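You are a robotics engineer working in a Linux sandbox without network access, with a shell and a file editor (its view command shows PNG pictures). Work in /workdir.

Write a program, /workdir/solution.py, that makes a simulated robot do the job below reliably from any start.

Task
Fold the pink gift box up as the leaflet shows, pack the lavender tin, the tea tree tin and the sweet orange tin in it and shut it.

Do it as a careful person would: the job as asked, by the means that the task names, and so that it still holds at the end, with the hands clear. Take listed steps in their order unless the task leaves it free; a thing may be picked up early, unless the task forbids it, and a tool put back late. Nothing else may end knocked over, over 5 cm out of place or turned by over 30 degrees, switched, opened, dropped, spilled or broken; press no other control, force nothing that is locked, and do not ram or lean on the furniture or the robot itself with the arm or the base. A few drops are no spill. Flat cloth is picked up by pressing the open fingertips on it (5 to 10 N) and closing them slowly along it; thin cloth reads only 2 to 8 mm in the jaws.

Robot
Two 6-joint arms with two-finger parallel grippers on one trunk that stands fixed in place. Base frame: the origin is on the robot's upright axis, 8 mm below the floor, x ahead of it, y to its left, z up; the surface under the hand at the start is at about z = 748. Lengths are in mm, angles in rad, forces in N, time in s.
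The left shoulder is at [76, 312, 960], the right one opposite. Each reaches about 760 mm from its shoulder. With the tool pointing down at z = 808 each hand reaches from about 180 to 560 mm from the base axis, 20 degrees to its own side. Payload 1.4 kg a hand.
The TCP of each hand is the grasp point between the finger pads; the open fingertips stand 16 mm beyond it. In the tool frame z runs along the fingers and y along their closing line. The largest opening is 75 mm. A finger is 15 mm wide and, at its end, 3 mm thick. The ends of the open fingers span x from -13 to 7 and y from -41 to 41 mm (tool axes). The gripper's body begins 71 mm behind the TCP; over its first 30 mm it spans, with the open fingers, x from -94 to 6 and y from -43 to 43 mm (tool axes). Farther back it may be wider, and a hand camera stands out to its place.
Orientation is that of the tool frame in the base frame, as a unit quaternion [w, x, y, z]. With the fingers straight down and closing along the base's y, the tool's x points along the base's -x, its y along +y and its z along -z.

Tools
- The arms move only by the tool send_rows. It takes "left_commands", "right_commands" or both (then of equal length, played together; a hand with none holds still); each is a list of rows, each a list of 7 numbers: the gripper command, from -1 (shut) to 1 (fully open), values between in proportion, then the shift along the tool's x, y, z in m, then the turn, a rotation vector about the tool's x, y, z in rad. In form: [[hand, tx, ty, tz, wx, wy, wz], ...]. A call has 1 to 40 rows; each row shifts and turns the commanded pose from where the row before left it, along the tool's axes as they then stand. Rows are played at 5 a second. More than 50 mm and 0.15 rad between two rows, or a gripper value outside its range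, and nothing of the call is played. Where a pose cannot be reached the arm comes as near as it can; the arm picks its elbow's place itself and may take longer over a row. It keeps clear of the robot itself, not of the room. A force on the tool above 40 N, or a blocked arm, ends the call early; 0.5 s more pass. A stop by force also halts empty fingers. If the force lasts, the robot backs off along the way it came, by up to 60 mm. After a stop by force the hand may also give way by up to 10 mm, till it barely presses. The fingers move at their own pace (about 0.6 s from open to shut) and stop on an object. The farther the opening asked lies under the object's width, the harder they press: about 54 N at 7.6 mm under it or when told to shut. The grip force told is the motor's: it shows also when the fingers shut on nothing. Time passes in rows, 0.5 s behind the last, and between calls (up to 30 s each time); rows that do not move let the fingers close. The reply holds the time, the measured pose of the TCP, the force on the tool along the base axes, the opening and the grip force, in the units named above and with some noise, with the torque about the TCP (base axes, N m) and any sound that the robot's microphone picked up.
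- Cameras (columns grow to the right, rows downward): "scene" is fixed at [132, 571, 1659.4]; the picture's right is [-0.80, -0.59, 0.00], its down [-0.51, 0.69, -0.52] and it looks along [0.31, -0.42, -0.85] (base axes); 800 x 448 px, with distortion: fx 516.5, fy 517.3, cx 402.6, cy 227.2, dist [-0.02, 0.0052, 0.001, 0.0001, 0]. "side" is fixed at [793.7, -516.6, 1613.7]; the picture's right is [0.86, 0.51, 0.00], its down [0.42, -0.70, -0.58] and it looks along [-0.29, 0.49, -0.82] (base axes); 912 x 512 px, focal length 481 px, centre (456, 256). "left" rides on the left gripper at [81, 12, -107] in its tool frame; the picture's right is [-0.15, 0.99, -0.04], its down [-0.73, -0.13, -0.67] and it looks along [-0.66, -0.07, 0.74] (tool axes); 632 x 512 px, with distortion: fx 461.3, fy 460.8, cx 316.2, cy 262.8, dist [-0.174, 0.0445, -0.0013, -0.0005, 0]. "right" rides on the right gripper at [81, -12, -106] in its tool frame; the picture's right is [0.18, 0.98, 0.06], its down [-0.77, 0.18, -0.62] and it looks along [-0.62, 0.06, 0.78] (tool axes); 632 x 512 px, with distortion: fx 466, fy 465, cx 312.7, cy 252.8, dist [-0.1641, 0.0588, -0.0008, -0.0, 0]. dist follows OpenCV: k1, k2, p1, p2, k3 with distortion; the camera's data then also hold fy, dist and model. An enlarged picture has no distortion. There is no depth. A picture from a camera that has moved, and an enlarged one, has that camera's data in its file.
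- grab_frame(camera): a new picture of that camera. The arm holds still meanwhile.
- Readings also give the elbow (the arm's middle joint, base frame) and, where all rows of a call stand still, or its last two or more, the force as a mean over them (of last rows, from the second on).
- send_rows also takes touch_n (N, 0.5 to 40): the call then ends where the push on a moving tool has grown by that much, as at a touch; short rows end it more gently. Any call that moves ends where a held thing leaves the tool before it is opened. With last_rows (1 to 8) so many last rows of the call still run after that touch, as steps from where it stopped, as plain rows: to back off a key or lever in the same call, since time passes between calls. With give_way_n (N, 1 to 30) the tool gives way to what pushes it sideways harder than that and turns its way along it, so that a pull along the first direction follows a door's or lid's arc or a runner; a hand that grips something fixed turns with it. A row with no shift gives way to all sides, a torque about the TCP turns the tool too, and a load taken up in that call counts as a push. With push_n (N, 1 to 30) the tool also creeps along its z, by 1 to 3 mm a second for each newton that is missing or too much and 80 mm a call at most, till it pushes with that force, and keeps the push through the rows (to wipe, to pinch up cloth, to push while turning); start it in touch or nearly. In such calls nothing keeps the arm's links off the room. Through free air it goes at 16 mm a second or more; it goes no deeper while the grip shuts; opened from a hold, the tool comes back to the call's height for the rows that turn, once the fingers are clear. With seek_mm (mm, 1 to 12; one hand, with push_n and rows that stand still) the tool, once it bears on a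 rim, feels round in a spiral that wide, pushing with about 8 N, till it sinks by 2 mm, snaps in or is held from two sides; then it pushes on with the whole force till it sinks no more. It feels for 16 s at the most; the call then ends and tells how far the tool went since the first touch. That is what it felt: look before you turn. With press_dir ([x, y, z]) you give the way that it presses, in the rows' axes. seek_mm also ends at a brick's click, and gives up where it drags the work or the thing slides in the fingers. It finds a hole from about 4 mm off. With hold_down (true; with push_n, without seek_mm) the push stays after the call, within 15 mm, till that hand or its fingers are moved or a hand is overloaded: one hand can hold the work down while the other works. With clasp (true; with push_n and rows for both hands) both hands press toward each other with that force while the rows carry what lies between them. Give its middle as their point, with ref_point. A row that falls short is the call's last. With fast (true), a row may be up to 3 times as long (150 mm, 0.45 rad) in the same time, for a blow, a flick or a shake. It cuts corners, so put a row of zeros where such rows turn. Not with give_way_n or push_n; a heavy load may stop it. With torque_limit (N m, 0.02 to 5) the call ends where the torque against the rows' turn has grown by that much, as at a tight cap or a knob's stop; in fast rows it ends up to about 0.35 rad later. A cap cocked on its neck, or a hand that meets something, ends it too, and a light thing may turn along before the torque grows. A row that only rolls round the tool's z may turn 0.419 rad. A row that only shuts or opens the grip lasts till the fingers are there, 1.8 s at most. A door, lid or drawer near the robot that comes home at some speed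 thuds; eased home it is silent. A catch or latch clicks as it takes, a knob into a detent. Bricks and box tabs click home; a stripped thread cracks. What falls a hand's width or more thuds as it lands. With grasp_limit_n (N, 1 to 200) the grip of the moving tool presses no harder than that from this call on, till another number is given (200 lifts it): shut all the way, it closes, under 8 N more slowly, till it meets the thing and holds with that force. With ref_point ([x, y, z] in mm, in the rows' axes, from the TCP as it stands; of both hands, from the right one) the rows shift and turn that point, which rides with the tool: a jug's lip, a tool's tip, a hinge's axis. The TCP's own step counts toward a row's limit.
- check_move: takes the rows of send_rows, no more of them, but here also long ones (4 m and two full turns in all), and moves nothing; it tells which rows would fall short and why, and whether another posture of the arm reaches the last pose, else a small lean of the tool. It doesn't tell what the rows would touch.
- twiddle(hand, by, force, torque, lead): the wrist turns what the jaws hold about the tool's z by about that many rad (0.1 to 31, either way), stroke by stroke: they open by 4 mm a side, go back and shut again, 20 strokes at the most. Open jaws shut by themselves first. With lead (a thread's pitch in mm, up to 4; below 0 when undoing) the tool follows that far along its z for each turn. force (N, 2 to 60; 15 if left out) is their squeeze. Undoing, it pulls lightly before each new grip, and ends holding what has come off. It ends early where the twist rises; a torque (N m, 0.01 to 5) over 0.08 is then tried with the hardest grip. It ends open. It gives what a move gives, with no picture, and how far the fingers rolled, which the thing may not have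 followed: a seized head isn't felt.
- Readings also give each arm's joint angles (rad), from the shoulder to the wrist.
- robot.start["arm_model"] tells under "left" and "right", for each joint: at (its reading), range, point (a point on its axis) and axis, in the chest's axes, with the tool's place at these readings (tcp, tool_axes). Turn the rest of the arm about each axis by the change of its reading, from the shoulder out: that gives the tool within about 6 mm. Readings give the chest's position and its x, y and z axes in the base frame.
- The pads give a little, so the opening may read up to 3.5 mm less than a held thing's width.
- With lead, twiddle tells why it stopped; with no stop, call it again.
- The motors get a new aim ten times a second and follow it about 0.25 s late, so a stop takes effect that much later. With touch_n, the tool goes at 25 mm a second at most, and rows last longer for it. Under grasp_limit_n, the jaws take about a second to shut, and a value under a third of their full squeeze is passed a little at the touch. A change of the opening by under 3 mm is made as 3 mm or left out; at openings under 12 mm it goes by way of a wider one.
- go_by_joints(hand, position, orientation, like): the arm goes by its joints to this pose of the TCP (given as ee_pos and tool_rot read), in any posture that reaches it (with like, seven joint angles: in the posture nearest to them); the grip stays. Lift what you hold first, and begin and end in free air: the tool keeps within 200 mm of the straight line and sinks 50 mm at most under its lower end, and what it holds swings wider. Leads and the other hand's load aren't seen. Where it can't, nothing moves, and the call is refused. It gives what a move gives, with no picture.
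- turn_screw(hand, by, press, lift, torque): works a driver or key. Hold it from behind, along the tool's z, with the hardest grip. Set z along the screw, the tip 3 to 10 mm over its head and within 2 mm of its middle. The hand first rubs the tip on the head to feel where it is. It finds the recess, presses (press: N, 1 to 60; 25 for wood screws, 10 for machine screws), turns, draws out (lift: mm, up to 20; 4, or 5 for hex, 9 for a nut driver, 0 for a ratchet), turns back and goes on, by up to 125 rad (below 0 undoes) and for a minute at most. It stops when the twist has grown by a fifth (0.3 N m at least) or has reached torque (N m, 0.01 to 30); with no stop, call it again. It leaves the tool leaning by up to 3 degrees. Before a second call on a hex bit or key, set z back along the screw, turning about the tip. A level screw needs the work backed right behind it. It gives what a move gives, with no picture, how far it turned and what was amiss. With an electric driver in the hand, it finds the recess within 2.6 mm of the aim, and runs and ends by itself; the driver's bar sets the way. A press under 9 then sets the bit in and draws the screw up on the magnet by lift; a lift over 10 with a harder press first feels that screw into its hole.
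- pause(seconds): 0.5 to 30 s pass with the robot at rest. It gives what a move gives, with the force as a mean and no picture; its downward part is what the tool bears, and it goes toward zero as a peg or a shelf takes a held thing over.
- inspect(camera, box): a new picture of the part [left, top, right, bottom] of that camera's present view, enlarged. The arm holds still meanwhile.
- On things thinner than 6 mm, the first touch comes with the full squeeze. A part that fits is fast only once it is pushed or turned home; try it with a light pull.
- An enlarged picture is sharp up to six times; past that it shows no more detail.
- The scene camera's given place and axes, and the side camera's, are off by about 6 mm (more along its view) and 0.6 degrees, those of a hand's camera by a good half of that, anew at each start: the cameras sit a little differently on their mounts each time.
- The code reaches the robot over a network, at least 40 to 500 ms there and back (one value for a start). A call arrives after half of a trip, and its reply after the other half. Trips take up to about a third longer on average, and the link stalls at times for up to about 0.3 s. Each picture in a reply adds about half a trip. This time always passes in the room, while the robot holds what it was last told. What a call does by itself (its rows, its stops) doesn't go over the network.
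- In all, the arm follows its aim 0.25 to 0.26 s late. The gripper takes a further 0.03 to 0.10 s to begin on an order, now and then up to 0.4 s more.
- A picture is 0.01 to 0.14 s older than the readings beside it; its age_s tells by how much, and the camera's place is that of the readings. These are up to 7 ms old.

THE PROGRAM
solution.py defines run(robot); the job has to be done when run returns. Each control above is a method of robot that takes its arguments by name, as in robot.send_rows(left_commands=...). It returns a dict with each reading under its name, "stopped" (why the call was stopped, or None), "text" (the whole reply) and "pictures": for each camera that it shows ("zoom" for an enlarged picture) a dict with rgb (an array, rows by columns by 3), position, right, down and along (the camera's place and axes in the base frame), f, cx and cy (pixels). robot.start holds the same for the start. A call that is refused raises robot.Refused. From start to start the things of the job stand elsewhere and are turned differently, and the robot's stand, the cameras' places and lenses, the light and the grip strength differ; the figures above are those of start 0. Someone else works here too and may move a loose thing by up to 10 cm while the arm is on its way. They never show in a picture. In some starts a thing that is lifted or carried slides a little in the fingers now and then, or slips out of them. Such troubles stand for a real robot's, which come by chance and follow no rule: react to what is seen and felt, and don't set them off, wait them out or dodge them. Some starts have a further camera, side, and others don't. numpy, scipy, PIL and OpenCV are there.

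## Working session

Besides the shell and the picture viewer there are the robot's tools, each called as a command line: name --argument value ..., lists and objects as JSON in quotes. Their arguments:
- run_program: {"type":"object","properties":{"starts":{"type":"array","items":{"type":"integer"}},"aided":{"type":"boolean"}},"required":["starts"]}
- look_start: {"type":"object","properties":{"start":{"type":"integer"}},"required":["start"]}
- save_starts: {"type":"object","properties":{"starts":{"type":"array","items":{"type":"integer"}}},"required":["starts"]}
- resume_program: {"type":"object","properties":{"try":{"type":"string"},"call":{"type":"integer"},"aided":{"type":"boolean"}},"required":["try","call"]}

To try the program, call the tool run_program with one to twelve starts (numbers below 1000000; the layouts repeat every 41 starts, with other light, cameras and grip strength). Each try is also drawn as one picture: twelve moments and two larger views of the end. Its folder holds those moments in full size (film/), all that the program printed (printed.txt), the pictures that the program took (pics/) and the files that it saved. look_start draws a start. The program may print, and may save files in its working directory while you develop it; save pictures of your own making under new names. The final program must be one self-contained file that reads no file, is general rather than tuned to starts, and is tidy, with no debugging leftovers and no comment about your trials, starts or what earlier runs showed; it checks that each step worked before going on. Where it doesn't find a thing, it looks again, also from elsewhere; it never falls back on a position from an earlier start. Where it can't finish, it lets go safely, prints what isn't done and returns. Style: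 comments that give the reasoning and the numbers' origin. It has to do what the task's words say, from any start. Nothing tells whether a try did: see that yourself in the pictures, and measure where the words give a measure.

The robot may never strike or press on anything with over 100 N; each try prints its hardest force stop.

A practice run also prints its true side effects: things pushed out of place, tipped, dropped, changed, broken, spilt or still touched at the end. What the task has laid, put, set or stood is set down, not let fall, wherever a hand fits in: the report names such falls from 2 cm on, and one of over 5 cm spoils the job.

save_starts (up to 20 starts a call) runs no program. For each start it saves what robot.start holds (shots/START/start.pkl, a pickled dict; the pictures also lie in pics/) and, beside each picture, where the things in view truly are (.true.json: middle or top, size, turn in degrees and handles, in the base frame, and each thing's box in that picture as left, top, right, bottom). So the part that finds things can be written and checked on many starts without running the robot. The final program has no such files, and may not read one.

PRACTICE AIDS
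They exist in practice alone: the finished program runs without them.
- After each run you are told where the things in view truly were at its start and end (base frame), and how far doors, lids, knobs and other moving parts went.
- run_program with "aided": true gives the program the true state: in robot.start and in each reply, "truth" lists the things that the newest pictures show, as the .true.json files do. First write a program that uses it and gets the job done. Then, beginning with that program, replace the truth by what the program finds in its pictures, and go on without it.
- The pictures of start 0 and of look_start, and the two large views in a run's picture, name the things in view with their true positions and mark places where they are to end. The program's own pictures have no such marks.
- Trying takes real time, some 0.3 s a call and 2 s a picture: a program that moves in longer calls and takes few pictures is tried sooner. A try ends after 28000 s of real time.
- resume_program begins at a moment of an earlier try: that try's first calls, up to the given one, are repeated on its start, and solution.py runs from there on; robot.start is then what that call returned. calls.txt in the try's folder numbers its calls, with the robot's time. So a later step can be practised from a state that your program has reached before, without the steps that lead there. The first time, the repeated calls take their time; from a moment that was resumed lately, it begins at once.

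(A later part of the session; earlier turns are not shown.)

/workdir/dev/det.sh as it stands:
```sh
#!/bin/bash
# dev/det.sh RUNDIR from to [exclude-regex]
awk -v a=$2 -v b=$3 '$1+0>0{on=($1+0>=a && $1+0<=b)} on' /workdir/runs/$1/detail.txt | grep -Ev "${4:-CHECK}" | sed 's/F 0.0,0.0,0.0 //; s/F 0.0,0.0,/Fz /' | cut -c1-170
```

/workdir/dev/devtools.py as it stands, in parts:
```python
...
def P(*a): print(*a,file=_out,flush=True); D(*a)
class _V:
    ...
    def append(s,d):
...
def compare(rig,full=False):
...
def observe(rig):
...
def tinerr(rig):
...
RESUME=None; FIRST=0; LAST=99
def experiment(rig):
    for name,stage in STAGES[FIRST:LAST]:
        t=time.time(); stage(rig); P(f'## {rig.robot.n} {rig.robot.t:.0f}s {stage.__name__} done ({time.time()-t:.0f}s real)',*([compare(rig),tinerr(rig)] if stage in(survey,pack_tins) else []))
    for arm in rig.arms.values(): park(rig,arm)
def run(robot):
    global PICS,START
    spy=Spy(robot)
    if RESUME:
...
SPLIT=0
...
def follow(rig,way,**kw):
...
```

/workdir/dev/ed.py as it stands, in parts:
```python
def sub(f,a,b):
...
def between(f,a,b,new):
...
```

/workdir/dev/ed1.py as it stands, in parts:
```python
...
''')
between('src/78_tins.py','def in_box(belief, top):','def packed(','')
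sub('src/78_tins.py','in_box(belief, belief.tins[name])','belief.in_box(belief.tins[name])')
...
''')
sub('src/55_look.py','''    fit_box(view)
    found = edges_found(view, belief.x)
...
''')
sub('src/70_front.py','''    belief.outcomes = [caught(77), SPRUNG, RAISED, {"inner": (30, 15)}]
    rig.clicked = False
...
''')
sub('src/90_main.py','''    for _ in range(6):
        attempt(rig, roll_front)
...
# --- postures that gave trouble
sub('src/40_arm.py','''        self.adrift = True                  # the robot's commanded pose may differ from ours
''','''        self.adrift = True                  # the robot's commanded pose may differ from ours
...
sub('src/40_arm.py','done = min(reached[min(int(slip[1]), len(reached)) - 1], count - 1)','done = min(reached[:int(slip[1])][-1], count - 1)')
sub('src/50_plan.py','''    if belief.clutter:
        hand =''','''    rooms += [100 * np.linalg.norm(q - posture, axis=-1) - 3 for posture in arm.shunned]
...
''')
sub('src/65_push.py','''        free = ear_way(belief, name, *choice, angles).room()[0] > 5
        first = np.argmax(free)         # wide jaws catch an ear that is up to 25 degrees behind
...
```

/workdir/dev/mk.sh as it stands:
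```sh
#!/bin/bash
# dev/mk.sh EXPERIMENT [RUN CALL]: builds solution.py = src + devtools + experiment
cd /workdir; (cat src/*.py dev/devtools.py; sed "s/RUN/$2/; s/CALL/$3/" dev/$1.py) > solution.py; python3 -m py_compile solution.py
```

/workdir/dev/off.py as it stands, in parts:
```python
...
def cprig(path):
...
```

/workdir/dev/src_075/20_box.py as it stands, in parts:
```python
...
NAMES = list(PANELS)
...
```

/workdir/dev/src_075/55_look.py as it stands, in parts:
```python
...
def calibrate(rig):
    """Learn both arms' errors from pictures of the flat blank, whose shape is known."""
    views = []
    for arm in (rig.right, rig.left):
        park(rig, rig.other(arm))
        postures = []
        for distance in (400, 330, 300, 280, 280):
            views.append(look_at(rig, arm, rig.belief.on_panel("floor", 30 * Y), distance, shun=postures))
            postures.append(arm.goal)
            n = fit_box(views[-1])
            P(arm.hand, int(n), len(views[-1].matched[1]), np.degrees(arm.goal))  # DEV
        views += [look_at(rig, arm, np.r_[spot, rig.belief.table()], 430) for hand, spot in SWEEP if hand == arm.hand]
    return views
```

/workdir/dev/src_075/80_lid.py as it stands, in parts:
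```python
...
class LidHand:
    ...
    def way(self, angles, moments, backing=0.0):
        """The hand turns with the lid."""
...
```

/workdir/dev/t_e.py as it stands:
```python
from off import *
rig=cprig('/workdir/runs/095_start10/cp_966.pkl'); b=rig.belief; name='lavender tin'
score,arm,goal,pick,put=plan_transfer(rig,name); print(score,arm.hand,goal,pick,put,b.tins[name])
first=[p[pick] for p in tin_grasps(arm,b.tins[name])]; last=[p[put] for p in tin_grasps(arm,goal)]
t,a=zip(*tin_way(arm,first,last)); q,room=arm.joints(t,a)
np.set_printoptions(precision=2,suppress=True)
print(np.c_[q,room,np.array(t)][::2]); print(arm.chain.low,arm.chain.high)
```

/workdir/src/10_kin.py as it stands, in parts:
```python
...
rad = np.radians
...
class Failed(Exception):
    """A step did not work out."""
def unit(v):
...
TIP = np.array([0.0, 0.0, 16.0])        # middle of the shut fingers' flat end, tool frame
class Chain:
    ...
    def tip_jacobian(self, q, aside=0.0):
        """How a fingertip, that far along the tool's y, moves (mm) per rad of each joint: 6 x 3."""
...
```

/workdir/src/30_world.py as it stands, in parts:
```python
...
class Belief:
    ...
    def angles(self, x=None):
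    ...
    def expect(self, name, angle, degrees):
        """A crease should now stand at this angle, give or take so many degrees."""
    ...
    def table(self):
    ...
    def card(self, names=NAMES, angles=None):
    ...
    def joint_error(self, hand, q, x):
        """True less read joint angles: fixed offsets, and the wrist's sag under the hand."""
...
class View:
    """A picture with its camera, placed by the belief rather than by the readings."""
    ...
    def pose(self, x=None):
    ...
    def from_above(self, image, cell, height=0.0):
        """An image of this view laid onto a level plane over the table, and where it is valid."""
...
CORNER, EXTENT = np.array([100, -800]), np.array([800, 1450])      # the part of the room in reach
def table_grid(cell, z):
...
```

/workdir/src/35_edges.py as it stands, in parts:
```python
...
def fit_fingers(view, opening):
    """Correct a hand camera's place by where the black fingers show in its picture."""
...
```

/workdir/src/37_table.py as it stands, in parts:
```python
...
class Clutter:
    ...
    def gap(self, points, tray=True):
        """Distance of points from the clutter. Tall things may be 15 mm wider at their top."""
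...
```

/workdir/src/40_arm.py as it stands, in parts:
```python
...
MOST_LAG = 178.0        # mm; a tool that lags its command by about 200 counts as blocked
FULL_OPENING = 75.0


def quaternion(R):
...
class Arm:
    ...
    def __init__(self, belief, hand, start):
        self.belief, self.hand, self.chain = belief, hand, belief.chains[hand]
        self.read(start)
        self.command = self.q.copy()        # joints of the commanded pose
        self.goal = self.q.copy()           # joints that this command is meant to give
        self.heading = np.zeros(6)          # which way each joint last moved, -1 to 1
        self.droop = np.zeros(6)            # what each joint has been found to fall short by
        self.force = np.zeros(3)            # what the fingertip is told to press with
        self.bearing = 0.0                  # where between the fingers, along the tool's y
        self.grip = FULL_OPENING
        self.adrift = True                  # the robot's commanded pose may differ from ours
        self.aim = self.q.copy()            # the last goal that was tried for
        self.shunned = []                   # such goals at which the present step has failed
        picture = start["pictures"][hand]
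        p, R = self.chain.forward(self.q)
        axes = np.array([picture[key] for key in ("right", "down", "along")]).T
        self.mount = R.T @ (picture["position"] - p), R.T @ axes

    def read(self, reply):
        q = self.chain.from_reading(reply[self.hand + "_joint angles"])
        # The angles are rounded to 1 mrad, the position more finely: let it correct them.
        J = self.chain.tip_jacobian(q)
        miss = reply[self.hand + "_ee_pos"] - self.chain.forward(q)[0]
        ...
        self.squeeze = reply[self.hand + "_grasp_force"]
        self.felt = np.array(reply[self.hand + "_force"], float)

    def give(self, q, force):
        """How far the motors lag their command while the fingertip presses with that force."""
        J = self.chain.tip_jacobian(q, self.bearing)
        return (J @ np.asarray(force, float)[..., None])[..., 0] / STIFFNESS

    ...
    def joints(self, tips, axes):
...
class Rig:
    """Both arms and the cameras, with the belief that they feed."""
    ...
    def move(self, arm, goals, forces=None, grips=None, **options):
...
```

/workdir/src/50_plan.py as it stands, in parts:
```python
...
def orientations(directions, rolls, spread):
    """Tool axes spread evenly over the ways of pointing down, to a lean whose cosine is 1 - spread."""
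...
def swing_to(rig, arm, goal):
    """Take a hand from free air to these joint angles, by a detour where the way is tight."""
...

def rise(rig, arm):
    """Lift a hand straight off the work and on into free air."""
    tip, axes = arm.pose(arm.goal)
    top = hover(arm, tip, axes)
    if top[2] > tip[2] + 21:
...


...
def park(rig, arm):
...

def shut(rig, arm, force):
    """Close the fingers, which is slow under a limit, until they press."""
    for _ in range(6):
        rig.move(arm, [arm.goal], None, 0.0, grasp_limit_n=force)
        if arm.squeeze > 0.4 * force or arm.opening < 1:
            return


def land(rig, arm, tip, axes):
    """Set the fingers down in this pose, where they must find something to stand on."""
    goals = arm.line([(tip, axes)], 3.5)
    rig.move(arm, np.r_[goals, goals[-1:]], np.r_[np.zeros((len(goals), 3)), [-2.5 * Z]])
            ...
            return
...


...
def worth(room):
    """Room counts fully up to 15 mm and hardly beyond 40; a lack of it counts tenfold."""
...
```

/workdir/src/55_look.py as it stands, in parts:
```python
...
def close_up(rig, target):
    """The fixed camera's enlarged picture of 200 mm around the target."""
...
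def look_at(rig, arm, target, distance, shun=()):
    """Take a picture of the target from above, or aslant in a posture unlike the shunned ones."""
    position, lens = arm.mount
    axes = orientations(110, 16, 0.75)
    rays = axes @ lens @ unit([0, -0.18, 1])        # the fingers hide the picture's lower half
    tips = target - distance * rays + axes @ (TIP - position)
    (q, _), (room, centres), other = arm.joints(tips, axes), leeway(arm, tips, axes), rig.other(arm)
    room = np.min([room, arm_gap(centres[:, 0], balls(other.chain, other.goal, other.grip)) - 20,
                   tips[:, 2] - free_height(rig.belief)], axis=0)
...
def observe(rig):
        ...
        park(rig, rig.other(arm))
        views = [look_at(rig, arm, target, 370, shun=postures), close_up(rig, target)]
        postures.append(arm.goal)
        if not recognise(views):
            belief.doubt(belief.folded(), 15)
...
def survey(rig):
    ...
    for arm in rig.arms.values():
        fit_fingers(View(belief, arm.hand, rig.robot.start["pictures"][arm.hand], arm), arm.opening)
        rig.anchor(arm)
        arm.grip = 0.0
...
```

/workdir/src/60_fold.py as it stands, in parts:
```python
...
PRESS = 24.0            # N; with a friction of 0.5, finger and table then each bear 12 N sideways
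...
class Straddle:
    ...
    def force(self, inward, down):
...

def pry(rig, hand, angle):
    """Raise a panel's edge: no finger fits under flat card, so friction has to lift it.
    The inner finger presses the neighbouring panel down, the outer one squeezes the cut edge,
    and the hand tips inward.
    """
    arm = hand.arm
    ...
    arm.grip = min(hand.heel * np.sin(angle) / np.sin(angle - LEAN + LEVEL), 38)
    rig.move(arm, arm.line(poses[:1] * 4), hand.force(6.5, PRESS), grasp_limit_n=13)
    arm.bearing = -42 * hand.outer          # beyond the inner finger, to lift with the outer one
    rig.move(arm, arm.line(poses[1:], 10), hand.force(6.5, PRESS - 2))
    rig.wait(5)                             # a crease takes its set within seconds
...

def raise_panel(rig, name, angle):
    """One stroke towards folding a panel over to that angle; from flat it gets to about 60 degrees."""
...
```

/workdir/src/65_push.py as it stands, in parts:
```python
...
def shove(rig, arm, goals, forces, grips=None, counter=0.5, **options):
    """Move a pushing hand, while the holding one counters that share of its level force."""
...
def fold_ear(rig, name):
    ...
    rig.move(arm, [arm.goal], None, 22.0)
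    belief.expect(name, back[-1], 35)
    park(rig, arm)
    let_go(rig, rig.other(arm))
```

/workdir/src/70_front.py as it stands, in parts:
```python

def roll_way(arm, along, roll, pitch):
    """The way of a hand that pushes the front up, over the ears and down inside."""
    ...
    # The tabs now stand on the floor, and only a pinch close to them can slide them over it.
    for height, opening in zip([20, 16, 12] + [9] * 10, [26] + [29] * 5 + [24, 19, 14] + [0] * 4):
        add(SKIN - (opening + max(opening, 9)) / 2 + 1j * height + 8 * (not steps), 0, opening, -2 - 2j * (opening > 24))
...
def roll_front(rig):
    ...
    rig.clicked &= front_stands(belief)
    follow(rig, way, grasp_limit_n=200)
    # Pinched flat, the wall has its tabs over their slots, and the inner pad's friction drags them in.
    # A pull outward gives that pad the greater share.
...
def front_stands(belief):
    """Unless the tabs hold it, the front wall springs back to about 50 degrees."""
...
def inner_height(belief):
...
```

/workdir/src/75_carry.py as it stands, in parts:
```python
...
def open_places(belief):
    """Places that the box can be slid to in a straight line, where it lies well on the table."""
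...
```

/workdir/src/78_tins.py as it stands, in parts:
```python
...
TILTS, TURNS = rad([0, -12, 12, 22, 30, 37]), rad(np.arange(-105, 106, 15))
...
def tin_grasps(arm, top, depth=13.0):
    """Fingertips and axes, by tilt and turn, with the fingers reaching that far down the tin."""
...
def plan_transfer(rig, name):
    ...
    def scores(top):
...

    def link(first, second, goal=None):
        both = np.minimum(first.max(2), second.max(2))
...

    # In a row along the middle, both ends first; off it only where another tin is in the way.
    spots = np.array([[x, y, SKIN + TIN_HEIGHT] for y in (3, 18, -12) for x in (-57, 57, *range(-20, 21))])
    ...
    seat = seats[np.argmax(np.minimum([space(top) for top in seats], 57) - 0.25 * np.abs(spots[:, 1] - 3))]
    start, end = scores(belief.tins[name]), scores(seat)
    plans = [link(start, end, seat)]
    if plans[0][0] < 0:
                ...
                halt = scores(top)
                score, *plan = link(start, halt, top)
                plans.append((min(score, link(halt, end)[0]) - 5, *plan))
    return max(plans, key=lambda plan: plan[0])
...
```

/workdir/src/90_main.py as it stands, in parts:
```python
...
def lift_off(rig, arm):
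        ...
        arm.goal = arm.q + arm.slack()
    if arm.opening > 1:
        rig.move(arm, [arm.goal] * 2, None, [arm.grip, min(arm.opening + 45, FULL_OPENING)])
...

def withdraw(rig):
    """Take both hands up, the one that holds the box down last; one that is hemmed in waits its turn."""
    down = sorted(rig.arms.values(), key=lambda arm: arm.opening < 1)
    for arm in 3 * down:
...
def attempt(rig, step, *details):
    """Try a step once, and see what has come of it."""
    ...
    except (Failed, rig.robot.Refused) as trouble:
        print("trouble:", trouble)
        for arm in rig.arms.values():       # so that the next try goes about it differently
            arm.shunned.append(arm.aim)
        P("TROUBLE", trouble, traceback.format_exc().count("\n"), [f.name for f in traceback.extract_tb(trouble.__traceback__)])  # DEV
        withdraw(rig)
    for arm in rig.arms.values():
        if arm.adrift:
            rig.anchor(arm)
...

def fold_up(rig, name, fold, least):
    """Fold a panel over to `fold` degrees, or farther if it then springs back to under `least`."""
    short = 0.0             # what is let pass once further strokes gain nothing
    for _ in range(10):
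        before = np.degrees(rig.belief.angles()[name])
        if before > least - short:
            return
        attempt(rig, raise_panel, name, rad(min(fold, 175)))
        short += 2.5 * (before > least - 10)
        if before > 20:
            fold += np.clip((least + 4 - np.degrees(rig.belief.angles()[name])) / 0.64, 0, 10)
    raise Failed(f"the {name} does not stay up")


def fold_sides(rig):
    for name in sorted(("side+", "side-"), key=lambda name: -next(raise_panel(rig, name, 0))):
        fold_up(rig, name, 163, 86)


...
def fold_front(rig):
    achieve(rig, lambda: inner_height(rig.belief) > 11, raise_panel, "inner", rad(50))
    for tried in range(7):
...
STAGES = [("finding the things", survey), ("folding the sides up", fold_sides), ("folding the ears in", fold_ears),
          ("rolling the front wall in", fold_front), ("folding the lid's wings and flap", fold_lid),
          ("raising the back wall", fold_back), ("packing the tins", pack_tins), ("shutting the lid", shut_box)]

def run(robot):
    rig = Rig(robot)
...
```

```bash
cd /workdir/dev && cat > p1.py <<'E'
from ed import *
# A
sub('src/40_arm.py','''        J = self.chain.tip_jacobian(q, self.bearing)
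''','''        J = self.chain.tip_jacobian(q + self.belief.joint_error(self.hand, q, self.belief.x), self.bearing)
''')
sub('src/40_arm.py','''        self.felt = np.array(reply[self.hand + "_force"], float)
''','''        self.felt = np.array(reply[self.hand + "_force"], float)  # DEV
''')
sub('src/60_fold.py','def pry(rig, hand, angle):','def pry(rig, hand, angle, inward):')
sub('src/60_fold.py','''    and the hand tips inward.
''','''    and the hand tips inward. It pushes `inward` so that the inner finger's friction holds the blank still.
''')
sub('src/60_fold.py','hand.force(6.5, PRESS), grasp','hand.force(inward, PRESS), grasp')
sub('src/60_fold.py','hand.force(6.5, PRESS - 2)','hand.force(inward, PRESS - 2)')
sub('src/60_fold.py','def raise_panel(rig, name, angle):','def raise_panel(rig, name, angle, misses=0):')
sub('src/60_fold.py','    pry(rig, hand, angle)','    pry(rig, hand, angle, (5.5, 4.3, 6.7)[misses % 3])      # the arm\'s level force is only known to 1 or 2 N')
between('src/90_main.py','def fold_up(','def fold_sides','''def fold_up(rig, name, fold, least):
    """Fold a panel over to `fold` degrees, or farther if it then springs back to under `least`."""
    short, misses = 0.0, 0      # what is let pass once further strokes gain little; strokes that slipped
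    for stroke in itertools.count():
        before = np.degrees(rig.belief.angles()[name])
        if before > least - short:
            return
        if stroke == 10:
            raise Failed(f"the {name} does not stay up")
        attempt(rig, raise_panel, name, rad(min(fold, 175)), misses)
        after = np.degrees(rig.belief.angles()[name])
        short += 2.5 * (before > least - 10)
        misses += after < min(before + 8, least - 10)
        if before > 20:
            fold += np.clip((least + 4 - after) / 0.64, 0, 10)


''')
# B
sub('src/55_look.py','''        views = [look_at(rig, arm, target, 370, shun=postures), close_up(rig, target)]
        postures.append(arm.goal)
''','''        views = []
        for _ in range(2 if unsure else 1):     # a panel that is seen edge-on hardly shows
            views.append(look_at(rig, arm, target, 370, shun=postures))
            postures.append(arm.goal)
        views.append(close_up(rig, target))
''')
between('src/50_plan.py','def shut(','def land','''def shut(rig, arm, force):
    """Close the fingers, which is slow under a limit, until they press on something."""
    for _ in range(6):
        rig.move(arm, [arm.goal], None, 0.0, grasp_limit_n=force)
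        if arm.opening < EMPTY:
            raise Failed(f"the {arm.hand} fingers have closed on nothing")
        if arm.squeeze > 0.4 * force:
            return


''')
sub('src/40_arm.py','FULL_OPENING = 75.0\n','FULL_OPENING = 75.0\nEMPTY = 1.6             # shut fingers read up to 1.2 mm, and 2.2 or more with the card between them\n')
sub('src/90_main.py','if arm.opening > 1:','if arm.opening > EMPTY:')
sub('src/90_main.py','arm.opening < 1)','arm.opening < EMPTY)')
sub('src/65_push.py','''    belief.expect(name, back[-1], 35)
''','''    belief.outcomes = [{name: (np.degrees(back[-1]), 10)}, {name: (np.degrees(now) + 25, 25)}]
''')
# C
between('src/55_look.py','    position, lens = arm.mount\n    axes = orientations','    (q, _), (room','''    position, lens = arm.mount
    turns = orientations(110, 16, 0.75)
    axes, farther = np.tile(turns, (3, 1, 1)), np.repeat([0, 0.15, 0.35], len(turns))
    rays = axes @ lens @ unit([0, -0.18, 1])        # the fingers hide the picture's lower half
    tips = target - distance * (1 + farther[:, None]) * rays + axes @ (TIP - position)
''')
sub('src/55_look.py','''    rise(rig, arm)
    swing_to(rig, arm, q[np.argmax(worth(room) - 25 * price)])''','''    rise(rig, arm)
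    arm.grip = 0.0
    swing_to(rig, arm, q[np.argmax(worth(room) - 25 * price - 90 * farther)])''')
sub('src/55_look.py','''        fit_fingers(View(belief, arm.hand, rig.robot.start["pictures"][arm.hand], arm), arm.opening)
''','')
sub('src/40_arm.py','''        self.mount = R.T @ (picture["position"] - p), R.T @ axes
''','''        self.mount = R.T @ (picture["position"] - p), R.T @ axes
        fit_fingers(View(belief, hand, picture, self), self.opening)
''')
# E
between('src/78_tins.py','    def link(first','    # In a row','''    def link(first, second, source, goal):
        """The best pair of grasps with the same tilt, where the arm also reaches half way between them."""
        halfway = np.array([arm.joints(*tin_grasps(arm, (source + goal) / 2 + 60 * Z))[1] for arm in arms])
        first, second, turns = first[..., None], second[..., None, :], np.arange(len(TURNS))
        least = np.minimum(np.minimum(first, second), worth(200 * halfway - 8)[..., (turns + turns[:, None]) // 2])
        arm, tilt, pick, put = best = np.unravel_index(np.argmax(10 * least + first + second), least.shape)
        return least[best], arms[arm], goal, (tilt, pick), (tilt, put)

''')
sub('src/78_tins.py','''    start, end = scores(belief.tins[name]), scores(seat)
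    plans = [link(start, end, seat)]''','''    source = belief.tins[name]
    start, end = scores(source), scores(seat)
    plans = [link(start, end, source, seat)]''')
sub('src/78_tins.py','link(start, halt, top)','link(start, halt, source, top)')
sub('src/78_tins.py','link(halt, end)[0]','link(halt, end, top, seat)[0]')
E
python3 p1.py && sed -n 1,13p off.py && python3 t_e.py; cd .. ; grep -h "shut [lr]" runs/095_start*/detail.txt | grep -o "open [0-9.]* [0-9.]*" | awk '$2<4{print $2}' | sort -n | uniq -c | tr '\n' ';'
```

```text
import sys,glob; sys.path.insert(0,'/workdir/dev')
import util,pickle,time
from PIL import Image
exec(''.join(open(f).read() for f in sorted(glob.glob('/workdir/src/*.py'))))
np.set_printoptions(precision=2,suppress=True,linewidth=200)
class Fake:
    Refused=Exception
    def __init__(s,n): s.start=util.start(n)
def offrig(n,box=True):
    rig=Rig(Fake(n))
    if box:
        t=util.truth(n)['pink gift box']; rig.belief.reset(rig.belief.at['box'],np.r_[t['centre'],rad(t['yaw'])],[.4,.4,.4,.006])
    return rig
13.208736419677734 left [416.1  -78.82 748.11] (np.int64(0), np.int64(11)) (np.int64(0), np.int64(0)) [511.18 190.13 756.51]
[[ -0.17   1.06   0.97   1.18   0.    -0.98   0.35 511.18 190.13 776.31]
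 [ -0.25   1.1    0.88   1.22   0.    -0.7    0.31 501.17 161.82 776.31]
 [ -0.34   1.15   0.79   1.27   0.    -0.42   0.27 491.16 133.51 776.31]
 [ -0.42   1.19   0.71   1.31   0.01  -0.14   0.23 481.15 105.2  776.31]
 [ -0.51   1.22   0.65   1.34   0.01   0.13   0.2  471.15  76.89 776.31]
 [ -0.6    1.23   0.58   1.39   0.01   0.41   0.14 461.14  48.58 785.3 ]
 [ -0.68   1.24   0.48   1.48   0.01   0.7    0.04 451.13  20.27 804.21]
 [ -0.75   1.22   0.51   1.46   0.01   0.99   0.07 441.12  -8.04 804.21]
 [ -0.82   1.2    0.56   1.44   0.01   1.28   0.1  431.11 -36.35 804.21]
 [ -0.87   1.18   0.6    1.42   0.01   1.59   0.12 421.1  -64.66 804.21]]
[-3.02 -1.54  0.44 -1.54 -1.54 -2.06] [2.58 2.06 3.05 1.54 1.54 2.06]
      4 1.1;      8 2.2;      9 2.3;     24 2.4;     16 2.5;     20 2.6;      2 2.7;      1 2.8;      2 2.9;      1 3.3;
```

```bash
cd /workdir/dev && cat > p2.py <<'E'
from ed import *
sub('src/90_main.py','''        print("trouble:", trouble)
        for arm in rig.arms.values():       # so that the next try goes about it differently
            arm.shunned.append(arm.aim)
        P("TROUBLE", trouble, traceback.format_exc().count("\\n"), [f.name for f in traceback.extract_tb(trouble.__traceback__)])  # DEV
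        withdraw(rig)
''','''        withdraw(rig, trouble)
''')
sub('src/90_main.py','''def withdraw(rig):
    """Take both hands up, the one that holds the box down last; one that is hemmed in waits its turn."""
''','''def withdraw(rig, trouble):
    """Take both hands up, the one that holds the box down last; one that is hemmed in waits its turn."""
    print("Backing off:", trouble)
    P("TROUBLE", trouble, [f.name for f in traceback.extract_tb(trouble.__traceback__)])  # DEV
    for arm in rig.arms.values():           # so that the next try goes about it differently
        arm.shunned.append(arm.aim)
''')
sub('src/90_main.py','lambda: inner_height(rig.belief) > 11, raise','lambda: inner_height(rig.belief) > 11 or front_stands(rig.belief), raise')
between('src/90_main.py','def run(robot):',None,'''def work(rig, stages):
    """Go through the stages, taking one up again after a setback; returns those that are not done."""
    setbacks = 0
    while stages and setbacks < 3:
        try:
            if setbacks and rig.belief.clutter:
                observe(rig)
            stages[0][1](rig)
            stages = stages[1:]
        except (Failed, rig.robot.Refused) as trouble:
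            setbacks += 1
            withdraw(rig, trouble)
    for arm in rig.arms.values():
        with contextlib.suppress(Failed, rig.robot.Refused):
            park(rig, arm)
    return [name for name, _ in stages]


def run(robot):
    undone = work(Rig(robot), STAGES)
    print("Not done: " + ", ".join(undone) if undone else "The box is folded, packed and shut.")
''')
between('dev/devtools.py','def experiment(rig):','def run(robot)','''def experiment(rig):
    def logged(stage):
        def f(rig):
            t=time.time(); stage(rig); P(f'## {rig.robot.n} {rig.robot.t:.0f}s {stage.__name__} done ({time.time()-t:.0f}s real)',*([compare(rig),tinerr(rig)] if stage in(survey,pack_tins) else []))
        return f
    P('UNDONE',work(rig,[(n,logged(s)) for n,s in STAGES[FIRST:LAST]]))
''')
sub('src/70_front.py','''    follow(rig, way, grasp_limit_n=200)
''','''    follow(rig, way[:-PINCH], grasp_limit_n=200)
    for _ in range(5):          # friction on the wall may hold the soft arm up
        high = arm.pose()[0][2] - way.tips[-1, 2]
        if high > 4:
            shove(rig, arm, [arm.goal] * 2, arm.force - min(0.15 * high, 2.5) * Z)
    follow(rig, way[-PINCH:])
''')
sub('src/70_front.py','''    for height, opening in zip([20, 16, 12] + [9] * 10, [26] + [29] * 5 + [24, 19, 14] + [0] * 4):''','''    for height, opening in zip([20, 16, 12] + [9] * (3 + PINCH), [26] + [29] * 5 + [24, 19, 14] + [0] * 4):''')
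sub('src/70_front.py','''def roll_way(''','''PINCH = 7               # the last rows of rolling the front in shut the fingers on it


def roll_way(''')
E
python3 p2.py; cat > e36.py <<'E'
RESUME='/workdir/runs/RUN/cp_CALL.pkl'; SPLIT=4
def experiment(rig):
    attempt(rig,roll_front)
E
cd ..; dev/mk.sh e36 095_start7 464
```

```text
(no output)
```

resume_program --try "095_start7" --call 464 --aided true

```text
start 7: the program ran to its end; ended at 805 s after 113 calls; force stops 0; side effects: none; picture: runs/096_start7/film.png
truly, at the start (base frame, mm): pink gift box middle [390.0, -213.0, 739.0], turned 180.0 degrees; lavender tin middle [417.0, 137.0, 751.0], turned 120.0 degrees; pink gift box inside top [390.0, -215.0, 740.0], turned 180.0 degrees; tea tree tin middle [481.0, 30.0, 751.0], turned -178.0 degrees; sweet orange tin middle [365.0, 187.0, 751.0], turned -170.0 degrees; tin tray middle [421.0, 112.0, 743.0], turned -135.0 degrees; pink gift box right front ear middle [270.0, -125.0, 739.0], turned to -0.0 degrees (shut 90.0, open 0.0); pink gift box right side middle [270.0, -212.0, 739.0], turned to 0.0 degrees (shut 90.0, open 0.0); pink gift box front wall middle [391.0, -127.0, 739.0], turned to -0.0 degrees (shut 90.0, open 0.0); pink gift box inner wall middle [391.0, -73.0, 739.0], turned to -0.0 degrees (shut 90.0, open 0.0); pink gift box wall top middle [391.0, -100.0, 739.0], turned to -0.0 degrees (shut 90.0, open 0.0); pink gift box right back ear middle [269.0, -297.0, 739.0], turned to 0.0 degrees (shut 90.0, open 0.0); pink gift box back wall middle [390.0, -299.0, 739.0], turned to -0.0 degrees (shut 90.0, open 0.0); pink gift box left front ear middle [511.0, -127.0, 739.0], turned to -0.0 degrees (shut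 90.0, open 0.0); pink gift box left side middle [511.0, -214.0, 739.0], turned to 0.0 degrees (shut 90.0, open 0.0); pink gift box right lid wing middle [279.0, -381.0, 739.0], turned to 0.0 degrees (shut 90.0, open 0.0)
truly, at the end (base frame, mm): pink gift box middle [386.0, -194.0, 739.0], turned 178.0 degrees; lavender tin middle [417.0, 137.0, 751.0], turned 120.0 degrees; pink gift box inside top [386.0, -195.0, 740.0], turned 178.0 degrees; tea tree tin middle [481.0, 30.0, 751.0], turned -178.0 degrees; sweet orange tin middle [365.0, 187.0, 751.0], turned -170.0 degrees; pink gift box right side middle [289.0, -190.0, 763.0], turned to 90.0 degrees (shut 90.0, open 0.0); pink gift box right front ear middle [321.0, -133.0, 763.0], turned to 89.6 degrees (shut 90.0, open 0.0); pink gift box wall top middle [388.0, -135.0, 787.0], turned to 80.4 degrees (shut 90.0, open 0.0); pink gift box right back ear middle [314.0, -251.0, 763.0], turned to 87.3 degrees (shut 90.0, open 0.0); pink gift box inner wall middle [388.0, -139.0, 764.0], turned to 98.6 degrees (shut 90.0, open 0.0); pink gift box front wall middle [388.0, -132.0, 763.0], turned to 89.5 degrees (shut 90.0, open 0.0); pink gift box back wall middle [383.0, -279.0, 739.0], turned to -0.0 degrees (shut 90.0, open 0.0); pink gift box left front ear middle [455.0, -138.0, 763.0], turned to 89.6 degrees (shut 90.0, open 0.0); pink gift box right lid wing middle [270.0, -359.0, 739.0], turned to 0.0 degrees (shut 90.0, open 0.0); pink gift box left back ear middle [453.0, -258.0, 763.0], turned to 83.0 degrees (shut 90.0, open 0.0); pink gift box left side middle [482.0, -197.0, 763.0], turned to 90.0 degrees (shut 90.0, open 0.0)
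truly, parts that move: pink gift box right front ear turns from 90 (shut) to 0 (open) degrees: -0 at the start, -74 to 136.3 on the way, 89.6 at the end; pink gift box right side turns from 90 (shut) to 0 (open) degrees: 0 at the start, 0 to 159.5 on the way, 90 at the end; pink gift box front wall turns from 90 (shut) to 0 (open) degrees: -0 at the start, -4.3 to 91.4 on the way, 89.5 at the end; pink gift box inner wall turns from 90 (shut) to 0 (open) degrees: -0 at the start, -0 to 109.3 on the way, 98.6 at the end; pink gift box wall top turns from 90 (shut) to 0 (open) degrees: -0 at the start, -0 to 97.3 on the way, 80.4 at the end; pink gift box right back ear turns from 90 (shut) to 0 (open) degrees: 0 at the start, -74 to 146.7 on the way, 87.3 at the end; pink gift box back wall turns from 90 (shut) to 0 (open) degrees: -0 at the start, -0.3 to 0.4 on the way, -0 at the end; pink gift box left front ear turns from 90 (shut) to 0 (open) degrees: -0 at the start, -53.8 to 146.2 on the way, 89.6 at the end
```

```bash
cd /workdir && dev/det.sh 096_start7 520 570 | sed 's/box=[^ ]* [^ ]* [^ ]*//' | cut -c1-130
```

```text
520 follow l 26,-95,57 err -0.9,0.2,0.8 F 0.0,1.6,-0.0 |4| open 20.9 0.1 front=68 fe-=86
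522 follow l 26,-70,59 err -0.5,2.6,-0.1 F -0.0,3.2,-1.5 |6| open 20.9 0.0 front=90 top=5 fe+=90 fe-=90
524 follow l 26,-65,58 err -0.7,-1.0,0.5 F -0.0,5.0,-6.5 |9| open 20.9 0.1 front=91 top=12 inner=40 fe-=91
526 follow l 26,-60,56 err -0.7,0.4,1.6 F 0.0,6.8,-12 |16| open 21.0 0.1 top=23 inner=48 fe+=111 fe-=101
528 follow l 26,-54,51 err -1.2,5.5,-2.2 F 0.0,8.4,-18 |17| open 21.1 0.8 top=50 inner=47 fe+=112
530 follow l 26,-54,51 err -1.1,5.6,-2.4 F 0.0,8.4,-18 |17| open 21.2 1.2 top=51
532 follow l 26,-54,51 err -0.6,-1.1,1.2 F -0.0,2.6,-3.0 |8| open 21.0 0.3 top=47 inner=42 fe+=106 fe-=99
534 follow l 26,-53,51 err -1.0,-0.6,3.5 F 0.0,1.9,-5.7 |8| open 21.1 0.4 fe+=105 fe-=98
536 follow l 27,-55,29 err 0.4,-2.5,-8.2 F 0.0,0.2,-13 |10| open 21.7 3.6 front=88 top=97 inner=55 s+=90 s-=90 fe+=90 fe-=90
538 follow l 30,-54,17 err 3.2,-1.2,-13 F 0.0,0.4,-12 |7| open 21.8 4.1 front=89 inner=62
540 follow l 30,-53,13 err 3.1,-0.7,-8.9 F -0.0,1.6,-6.8 |10| open 23.1 11.1 
542 follow l 29,-50,8.5 err 1.8,-1.3,-1.7 F 0.0,2.0,-2.0 |7| open 29.4 2.6 front=90 top=95 inner=60
544 follow l 29,-50,7.1 err 1.9,-1.5,-0.1 F 0.0,2.0,-2.0 |3| open 29.4 2.8 inner=59
546 follow l 30,-59,8.3 err 3.3,-0.2,1.1 F 0.0,2.0,0.0 |2| open 8.4 50.5  top=71 inner=109
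548 follow l 30,-59,8.4 err 3.2,-0.2,1.2 F 0.0,2.0,0.0 |4| open 8.4 51.3 
550 roll_front l 30,-59,8.4 err 3.2,-0.2,1.2 F 0.0,2.0,0.0 |4| open 9.0 13.4 
552 roll_front l 29,-59,10 err -1.3,-0.1,1.5 F -0.0,-2.4,-12 |9| open 9.1 13.9 top=73 inner=107
   !! 554 heard: click, click
554 roll_front l 29,-58,9.4 err -1.2,0.8,1.0 F -0.0,-3.6,-18 |15| open 9.1 13.9 top=81 inner=100
556 roll_front l 28,-59,7.3 err -0.4,-1.1,-2.1 |8| open 9.1 13.8 
558 roll_front l 31,-71,6.6 err 2.2,1.5,-2.8 |5| top=80 inner=99
564 let_go r 1.1,19,6.3 err 1.7,0.2,0.4 |1| 
evidence [117, -459, -726, -611]
```

```bash
cd /workdir && ls runs/095_start7 | grep -v "^cp_" | tr '\n' ' '; grep -E "^ *50[1-5]\b" runs/095_start7/calls.txt | cut -c1-300; grep -E "^ *505\b" runs/095_start7/calls.txt | wc -c
```

```text
calls.txt cps.txt detail.txt film film.png log.txt moves.pkl pics printed.txt solution.py start.pkl views.pkl 501 733.0 s send_rows
502 733.2 s check_move
503 740.4 s send_rows
504 740.5 s check_move
505 746.7 s send_rows
22
```

```bash
cd /workdir && (cat runs/095_start7/solution.py; sed "s/RUN/095_start7/; s/CALL/464/" dev/e36.py) > solution.py
```

```text
(no output)
```

resume_program --try "095_start7" --call 464 --aided true

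```text
start 7: the program ran to its end; ended at 793 s after 110 calls; force stops 0; side effects: none; picture: runs/097_start7/film.png
truly, at the start (base frame, mm): pink gift box middle [390.0, -213.0, 739.0], turned 180.0 degrees; lavender tin middle [417.0, 137.0, 751.0], turned 120.0 degrees; pink gift box inside top [390.0, -215.0, 740.0], turned 180.0 degrees; tea tree tin middle [481.0, 30.0, 751.0], turned -178.0 degrees; sweet orange tin middle [365.0, 187.0, 751.0], turned -170.0 degrees; tin tray middle [421.0, 112.0, 743.0], turned -135.0 degrees; pink gift box right front ear middle [270.0, -125.0, 739.0], turned to -0.0 degrees (shut 90.0, open 0.0); pink gift box right side middle [270.0, -212.0, 739.0], turned to 0.0 degrees (shut 90.0, open 0.0); pink gift box front wall middle [391.0, -127.0, 739.0], turned to -0.0 degrees (shut 90.0, open 0.0); pink gift box inner wall middle [391.0, -73.0, 739.0], turned to -0.0 degrees (shut 90.0, open 0.0); pink gift box wall top middle [391.0, -100.0, 739.0], turned to -0.0 degrees (shut 90.0, open 0.0); pink gift box right back ear middle [269.0, -297.0, 739.0], turned to 0.0 degrees (shut 90.0, open 0.0); pink gift box back wall middle [390.0, -299.0, 739.0], turned to -0.0 degrees (shut 90.0, open 0.0); pink gift box left front ear middle [511.0, -127.0, 739.0], turned to -0.0 degrees (shut 90.0, open 0.0); pink gift box left side middle [511.0, -214.0, 739.0], turned to 0.0 degrees (shut 90.0, open 0.0); pink gift box right lid wing middle [279.0, -381.0, 739.0], turned to 0.0 degrees (shut 90.0, open 0.0)
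truly, at the end (base frame, mm): pink gift box middle [366.0, -178.0, 739.0], turned -179.0 degrees; lavender tin middle [417.0, 137.0, 751.0], turned 120.0 degrees; pink gift box inside top [366.0, -179.0, 740.0], turned -179.0 degrees; tea tree tin middle [481.0, 30.0, 751.0], turned -178.0 degrees; sweet orange tin middle [365.0, 187.0, 751.0], turned -170.0 degrees; pink gift box wall top middle [365.0, -119.0, 787.0], turned to 80.0 degrees (shut 90.0, open 0.0); pink gift box right back ear middle [298.0, -239.0, 763.0], turned to 87.3 degrees (shut 90.0, open 0.0); pink gift box inner wall middle [365.0, -123.0, 764.0], turned to 99.0 degrees (shut 90.0, open 0.0); pink gift box left back ear middle [437.0, -238.0, 763.0], turned to 83.0 degrees (shut 90.0, open 0.0); pink gift box right side middle [270.0, -180.0, 763.0], turned to 90.0 degrees (shut 90.0, open 0.0); pink gift box front wall middle [365.0, -116.0, 763.0], turned to 89.5 degrees (shut 90.0, open 0.0); pink gift box right front ear middle [298.0, -121.0, 763.0], turned to 89.6 degrees (shut 90.0, open 0.0); pink gift box left side middle [463.0, -176.0, 763.0], turned to 90.0 degrees (shut 90.0, open 0.0); pink gift box left front ear middle [432.0, -118.0, 763.0], turned to 89.6 degrees (shut 90.0, open 0.0); pink gift box back wall middle [368.0, -264.0, 739.0], turned to 0.0 degrees (shut 90.0, open 0.0); pink gift box lid middle [370.0, -344.0, 739.0], turned to -0.0 degrees (shut 90.0, open 0.0)
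truly, parts that move: pink gift box right front ear turns from 90 (shut) to 0 (open) degrees: -0 at the start, -0 to 111.9 on the way, 89.6 at the end; pink gift box right side turns from 90 (shut) to 0 (open) degrees: 0 at the start, 0 to 90 on the way, 90 at the end; pink gift box front wall turns from 90 (shut) to 0 (open) degrees: -0 at the start, -0 to 91.4 on the way, 89.5 at the end; pink gift box inner wall turns from 90 (shut) to 0 (open) degrees: -0 at the start, -0 to 110.2 on the way, 99 at the end; pink gift box wall top turns from 90 (shut) to 0 (open) degrees: -0 at the start, -0 to 97.2 on the way, 80 at the end; pink gift box right back ear turns from 90 (shut) to 0 (open) degrees: 0 at the start, 0 to 87.3 on the way, 87.3 at the end; pink gift box back wall turns from 90 (shut) to 0 (open) degrees: -0 at the start, -0.1 to 0.3 on the way, 0 at the end; pink gift box left front ear turns from 90 (shut) to 0 (open) degrees: -0 at the start, -0 to 100.8 on the way, 89.6 at the end
```

```bash
cd /workdir && dev/det.sh 097_start7 520 560 | sed 's/box=[^ ]* [^ ]* [^ ]*//' | cut -c1-130
```

```text
520 follow l -14,-94,57 err -0.8,1.4,1.1 F 0.0,1.6,-0.0 |5| open 20.9 0.0 front=69 fe-=86
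522 follow l -13,-69,60 err -0.2,3.0,0.2 F 0.0,3.2,-1.5 |5| open 20.8 0.0 front=90 top=6 fe+=90 fe-=90
524 follow l -13,-64,58 err -0.1,-0.4,0.4 F 0.0,5.0,-6.5 |8| open 20.9 0.0 front=91 top=12 inner=41 fe-=91
526 follow l -14,-60,56 err -0.4,0.6,1.4 F -0.0,6.8,-12 |15| open 21.0 0.2 top=23 inner=48 fe+=111 fe-=100
528 follow l -13,-54,52 err -0.2,5.5,-1.6 F -0.0,8.4,-18 |15| open 21.1 0.6 top=49 inner=47 fe+=112 fe-=101
530 follow l -13,-54,52 err -0.2,5.5,-1.9 F -0.0,8.4,-18 |16| open 21.2 1.6 top=50
532 follow l -13,-54,52 err -0.1,-1.3,2.2 F -0.0,2.6,-3.0 |7| open 21.0 0.2 top=45 inner=41 fe+=106 fe-=98
534 follow l -14,-53,52 err -0.6,-0.6,4.3 F -0.0,1.9,-5.7 |8| open 21.1 0.7 top=46 fe+=105
536 follow l -10,-54,27 err 2.9,-1.2,-11 F -0.0,0.2,-13 |9| open 21.7 4.1 front=89 top=97 inner=57 s+=90 s-=90 fe+=90 fe-=90
538 follow l -8.7,-53,17 err 4.5,-0.9,-13 F 0.0,0.4,-12 |8| open 21.8 4.0 inner=62
540 follow l -8.4,-53,14 err 4.8,-0.6,-8.6 F -0.0,1.6,-6.8 |11| open 23.1 11.2 
542 follow l -9.7,-50,12 err 3.5,-1.7,1.8 F -0.0,2.0,-2.0 |4| open 29.6 3.3 top=92 inner=60
   !! 544 stopped in row 4 (left hand): the held thing left the tool; the commanded pose is now the measured one
546 follow l -9.8,-52,10 err 3.4,-1.0,3.3 F -0.0,2.0,0.0 |8| open 24.3 3.8  front=90 top=88 inner=71
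548 follow l -9.2,-59,11 err 4.0,-0.2,4.2 F -0.0,2.0,0.0 |4| open 8.5 41.1 top=70 inner=110
550 follow l -9.3,-59,12 err 3.9,-0.1,4.4 F -0.0,2.0,0.0 |2| open 8.5 41.3 
552 roll_front l -9.2,-59,12 err 4.0,-0.1,4.4 F -0.0,2.0,0.0 |3| open 9.0 13.1 
554 roll_front l -11,-59,14 err -2.1,-0.3,1.9 F -0.0,-2.4,-12 |8| open 9.1 13.0 top=72 inner=108
   !! 556 heard: click, click
556 roll_front l -11,-58,14 err -2.0,0.5,2.1 F 0.0,-3.6,-18 |14| open 9.2 13.2 top=80 inner=100
558 roll_front l -11,-59,11 err 0.4,-1.0,-2.9 |6| open 9.1 13.0 
560 roll_front l -11,-68,13 err 0.5,5.3,-0.8 |5| inner=99
```

```bash
cd /workdir/dev && python3 - <<'E'
from ed import *
sub('src/70_front.py','''    follow(rig, way[:-PINCH], grasp_limit_n=200)
''','''    for first in range(0, len(way.tips) - PINCH, 4):    # short calls, with time for the ears to slide aside
        follow(rig, way[:-PINCH][first:first + 4], grasp_limit_n=200)
''')
E
sed -n 48,100p ../src/37_table.py; cat > t_f.py <<'E'
from off import *
rig=cprig('/workdir/runs/095_start17/cp_677.pkl'); b=rig.belief; c=b.clutter
g=table_grid(4,b.table()+1); gap=c.gap(g); img=np.zeros(g.shape[:2]+(3,),np.uint8)+200
img[(g@c.inward)<c.edge]=120; img[gap<12]=(255,200,150); img[gap<0]=(200,60,0)
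for p in b.card(): cv2.circle(img,tuple(int(v) for v in ((p[:2]-CORNER)/4)[::-1]),1,(255,0,255),-1)
pl=open_places(b)
for p in pl: cv2.circle(img,tuple(int(v) for v in ((p[:2]-CORNER)/4)[::-1]),0,(0,0,255),-1)
v=View(b,'scene',rig.robot.start['pictures']['scene']); top=v.from_above(v.rgb,4)[0]
Image.fromarray(np.vstack([img[::-1,::-1],top[::-1,::-1]])).resize((img.shape[1]*2,img.shape[0]*4)).save('/workdir/pics/w.png'); print(len(pl),pl.max(0),pl.min(0))
E
python3 t_f.py
```

```text
    grey = log.mean(2)
    return np.dstack([log[..., ::2] - log[..., 1:2],
                      cv2.blur(np.abs(grey - cv2.GaussianBlur(grey, (0, 0), 2.5)), (9, 9))])


class Clutter:
    """A map of all that does not look like the table around the flat blank, and the table's edge."""

    CELL = 5
    LOW, TALL = 26.0, 80.0      # the tins on their tray, and a basket

    def __init__(self, views, tins):
        self.belief = views[0].belief
        origin, places = self.belief.box_pose()[0], table_grid(self.CELL, self.belief.table())
        away = self.distances(panel_at(self.belief.in_box(places)) >= 0)
        seen, bare = np.zeros((2,) + away.shape)
        for camera in {view.camera for view in views}:
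            maps = [view.from_above(surface(view.smooth), self.CELL) for view in views if view.camera == camera]
            wood = np.median(np.concatenate([image[valid & (away > 8) & (away < 40)] for image, valid in maps]), 0)
            for image, valid in maps:
                seen += valid & (away > 12)
                bare += (valid & (away > 12) & (np.linalg.norm((image - wood)[..., :2], axis=2) < 0.09)
                         & (image[..., 2] < 0.008 + 1.5 * wood[2]))
        share = bare / np.maximum(seen, 1)
        near = (seen > 0) & (np.abs(places[..., 1] - origin[1]) < 450)
        self.inward, self.edge = self.near_edge(places[near], share[near], origin)
        taken = (share < 0.3) & (away > 12) & (places @ self.inward > self.edge + 40)
        taken = cv2.morphologyEx(taken.astype(np.uint8), cv2.MORPH_OPEN, np.ones((5, 5))) > 0
        tray = np.min([np.linalg.norm(places - tin, axis=2) for tin in tins], axis=0) < 115
        self.tray, self.tall = self.distances(taken & tray), self.distances(taken & ~tray)

    def distances(self, mask):
        outside, inside = (cv2.distanceTransform(m.astype(np.uint8), cv2.DIST_L2, 5) for m in (~mask, mask))
        return self.CELL * np.minimum(outside - inside, 200)

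    def near_edge(self, places, share, origin):
        """The straight line, between robot and box, before which the table's look ends most sharply."""
        lines = []
        for inward in about(2, rad(np.arange(-35, 36))) @ X:
            before = ((origin - places) @ inward / self.CELL).astype(int)
            count, total = (np.bincount(before[before >= 0], weights[before >= 0], 80)
                            for weights in (np.ones_like(share), share))
            profile = (total + 1) / (count + 3)
            lines += [(profile[i - 8:i].mean() - 1.5 * profile[i:i + 2].mean() - 0.5 * profile[i:i + 8].mean(),
                       inward, origin @ inward - self.CELL * i) for i in range(12, 70)]
        return max(lines, key=lambda line: line[0])[1:]

    def gap(self, points, tray=True):
        """Distance of points from the clutter. Tall things may be 15 mm wider at their top."""
        cells = np.clip(((points[..., :2] - CORNER) / self.CELL + 0.5).astype(int), 0, np.array(self.tall.shape) - 1)
        cells, height = (cells[..., 0], cells[..., 1]), points[..., 2] - self.belief.table()
        gap = np.maximum(self.tall[cells] - np.minimum(height / 4, 15), height - self.TALL)
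        return np.minimum(gap, np.maximum(self.tray[cells], height - self.LOW)) if tray else gap
66 [ 425.   -270.      3.04] [ 335.   -345.      2.55]
```

View /workdir/pics/w.png

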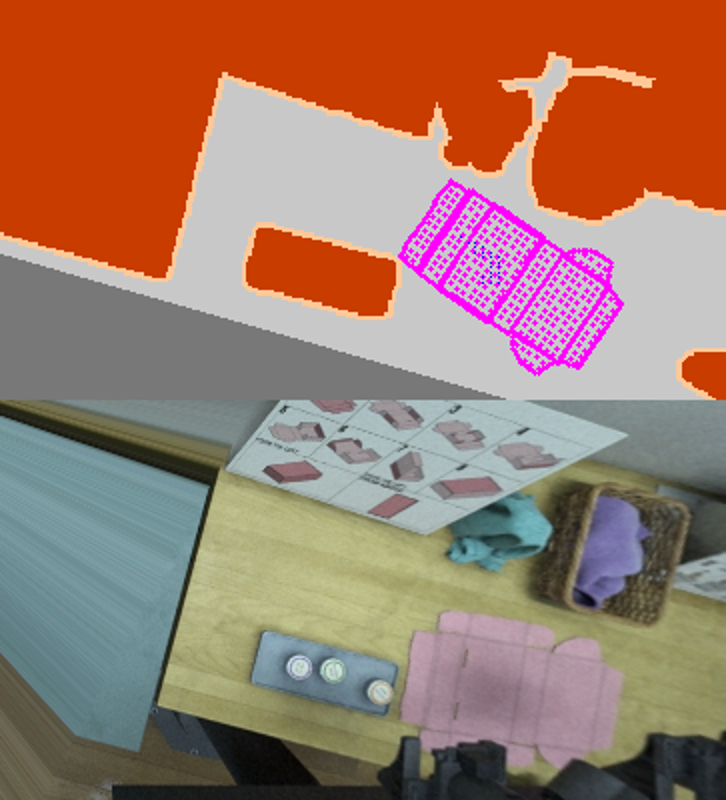

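```bash
cd /workdir/dev && nproc && cat > t_f.py <<'E'
from off import *
from multiprocessing import Pool
rig=cprig('/workdir/runs/095_start17/cp_677.pkl'); b=rig.belief; c=b.clutter
for a in rig.arms.values(): a.shunned=[]
print(b.tins,c.inward,c.edge)
def f(p):
    b.put(np.array([p[0],p[1],rad(p[2])])); b.clutter=c; s1=next(roll_front(rig))
    g1=c.gap(b.card()).min(); g2=c.gap(b.card([n for n in NAMES if n!='inner'])).min(); b.clutter=None
    return next(roll_front(rig)),s1,g1,g2
P=[(x,y,w) for w in (150,165,180,195) for x in (300,330,360) for y in (-325,-305,-285,-265,-245)]
R=Pool(4).map(f,P)
for i in range(0,len(P),5): print(P[i][2],P[i][0],' | '.join('%4.0f %4.0f g%3.0f %3.0f'%r for r in R[i:i+5]))
E
OMP_NUM_THREADS=1 python3 t_f.py
```

```text
2
{'sweet orange tin': array([320.91, -93.88, 761.85]), 'tea tree tin': array([363.76,  -2.81, 759.94]), 'lavender tin': array([370.46,  64.78, 763.48])} [ 0.96 -0.28  0.  ] 196.11606717265425
150 300 -233 -235 g 14  50 | -217 -219 g -3  30 | -215 -217 g-10  10 | -178 -178 g-18 -10 |  -46 -135 g-24 -24
150 330 -227 -229 g  5  43 | -209 -228 g -7  25 | -205 -208 g-12   5 |  -45 -202 g-20 -18 |   -2  -11 g-24 -24
150 360 -226 -228 g  5  35 | -209 -211 g -9  15 | -141 -141 g-16 -10 |   -0   -5 g-24 -24 |   10   -4 g-24 -24
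165 300 -295 -302 g 25  70 | -264 -283 g  5  51 | -233 -244 g -5  31 | -220 -250 g -9  11 | -131 -186 g-16 -10
165 330 -232 -240 g 18  45 | -245 -249 g -1  42 | -236 -242 g -9  22 | -165 -182 g-15   5 | -155 -206 g-18 -18
165 360 -309 -316 g 10  15 | -230 -236 g -3  20 | -198 -204 g-10  15 | -201 -204 g-16  -7 | -118 -156 g-24 -24
180 300 -303 -433 g 25  30 | -296 -535 g  5  36 | -244 -394 g -5  30 | -103 -312 g-10  10 |  -12 -220 g-16 -15
180 330 -303 -322 g -5  -5 | -303 -345 g  5   7 | -226 -329 g -5  11 | -144 -322 g-10  10 |    0 -220 g-16 -15
180 360 -313 -317 g-31 -31 | -313 -319 g-25 -25 | -258 -310 g-20 -20 | -172 -269 g-15 -15 |   -3 -240 g-16 -15
195 300 -324 -538 g-10 -10 | -321 -572 g -5  -5 | -274 -546 g-14   5 | -294 -581 g-21 -15 | -297 -581 g-24 -24
195 330 -316 -554 g-40 -40 | -316 -579 g-33 -33 | -309 -579 g-25 -25 | -267 -579 g-16 -10 | -287 -580 g-24 -24
195 360 -316 -457 g-69 -69 | -320 -547 g-55 -55 | -307 -567 g-40 -40 | -260 -579 g-33 -33 | -287 -562 g-29 -29
```

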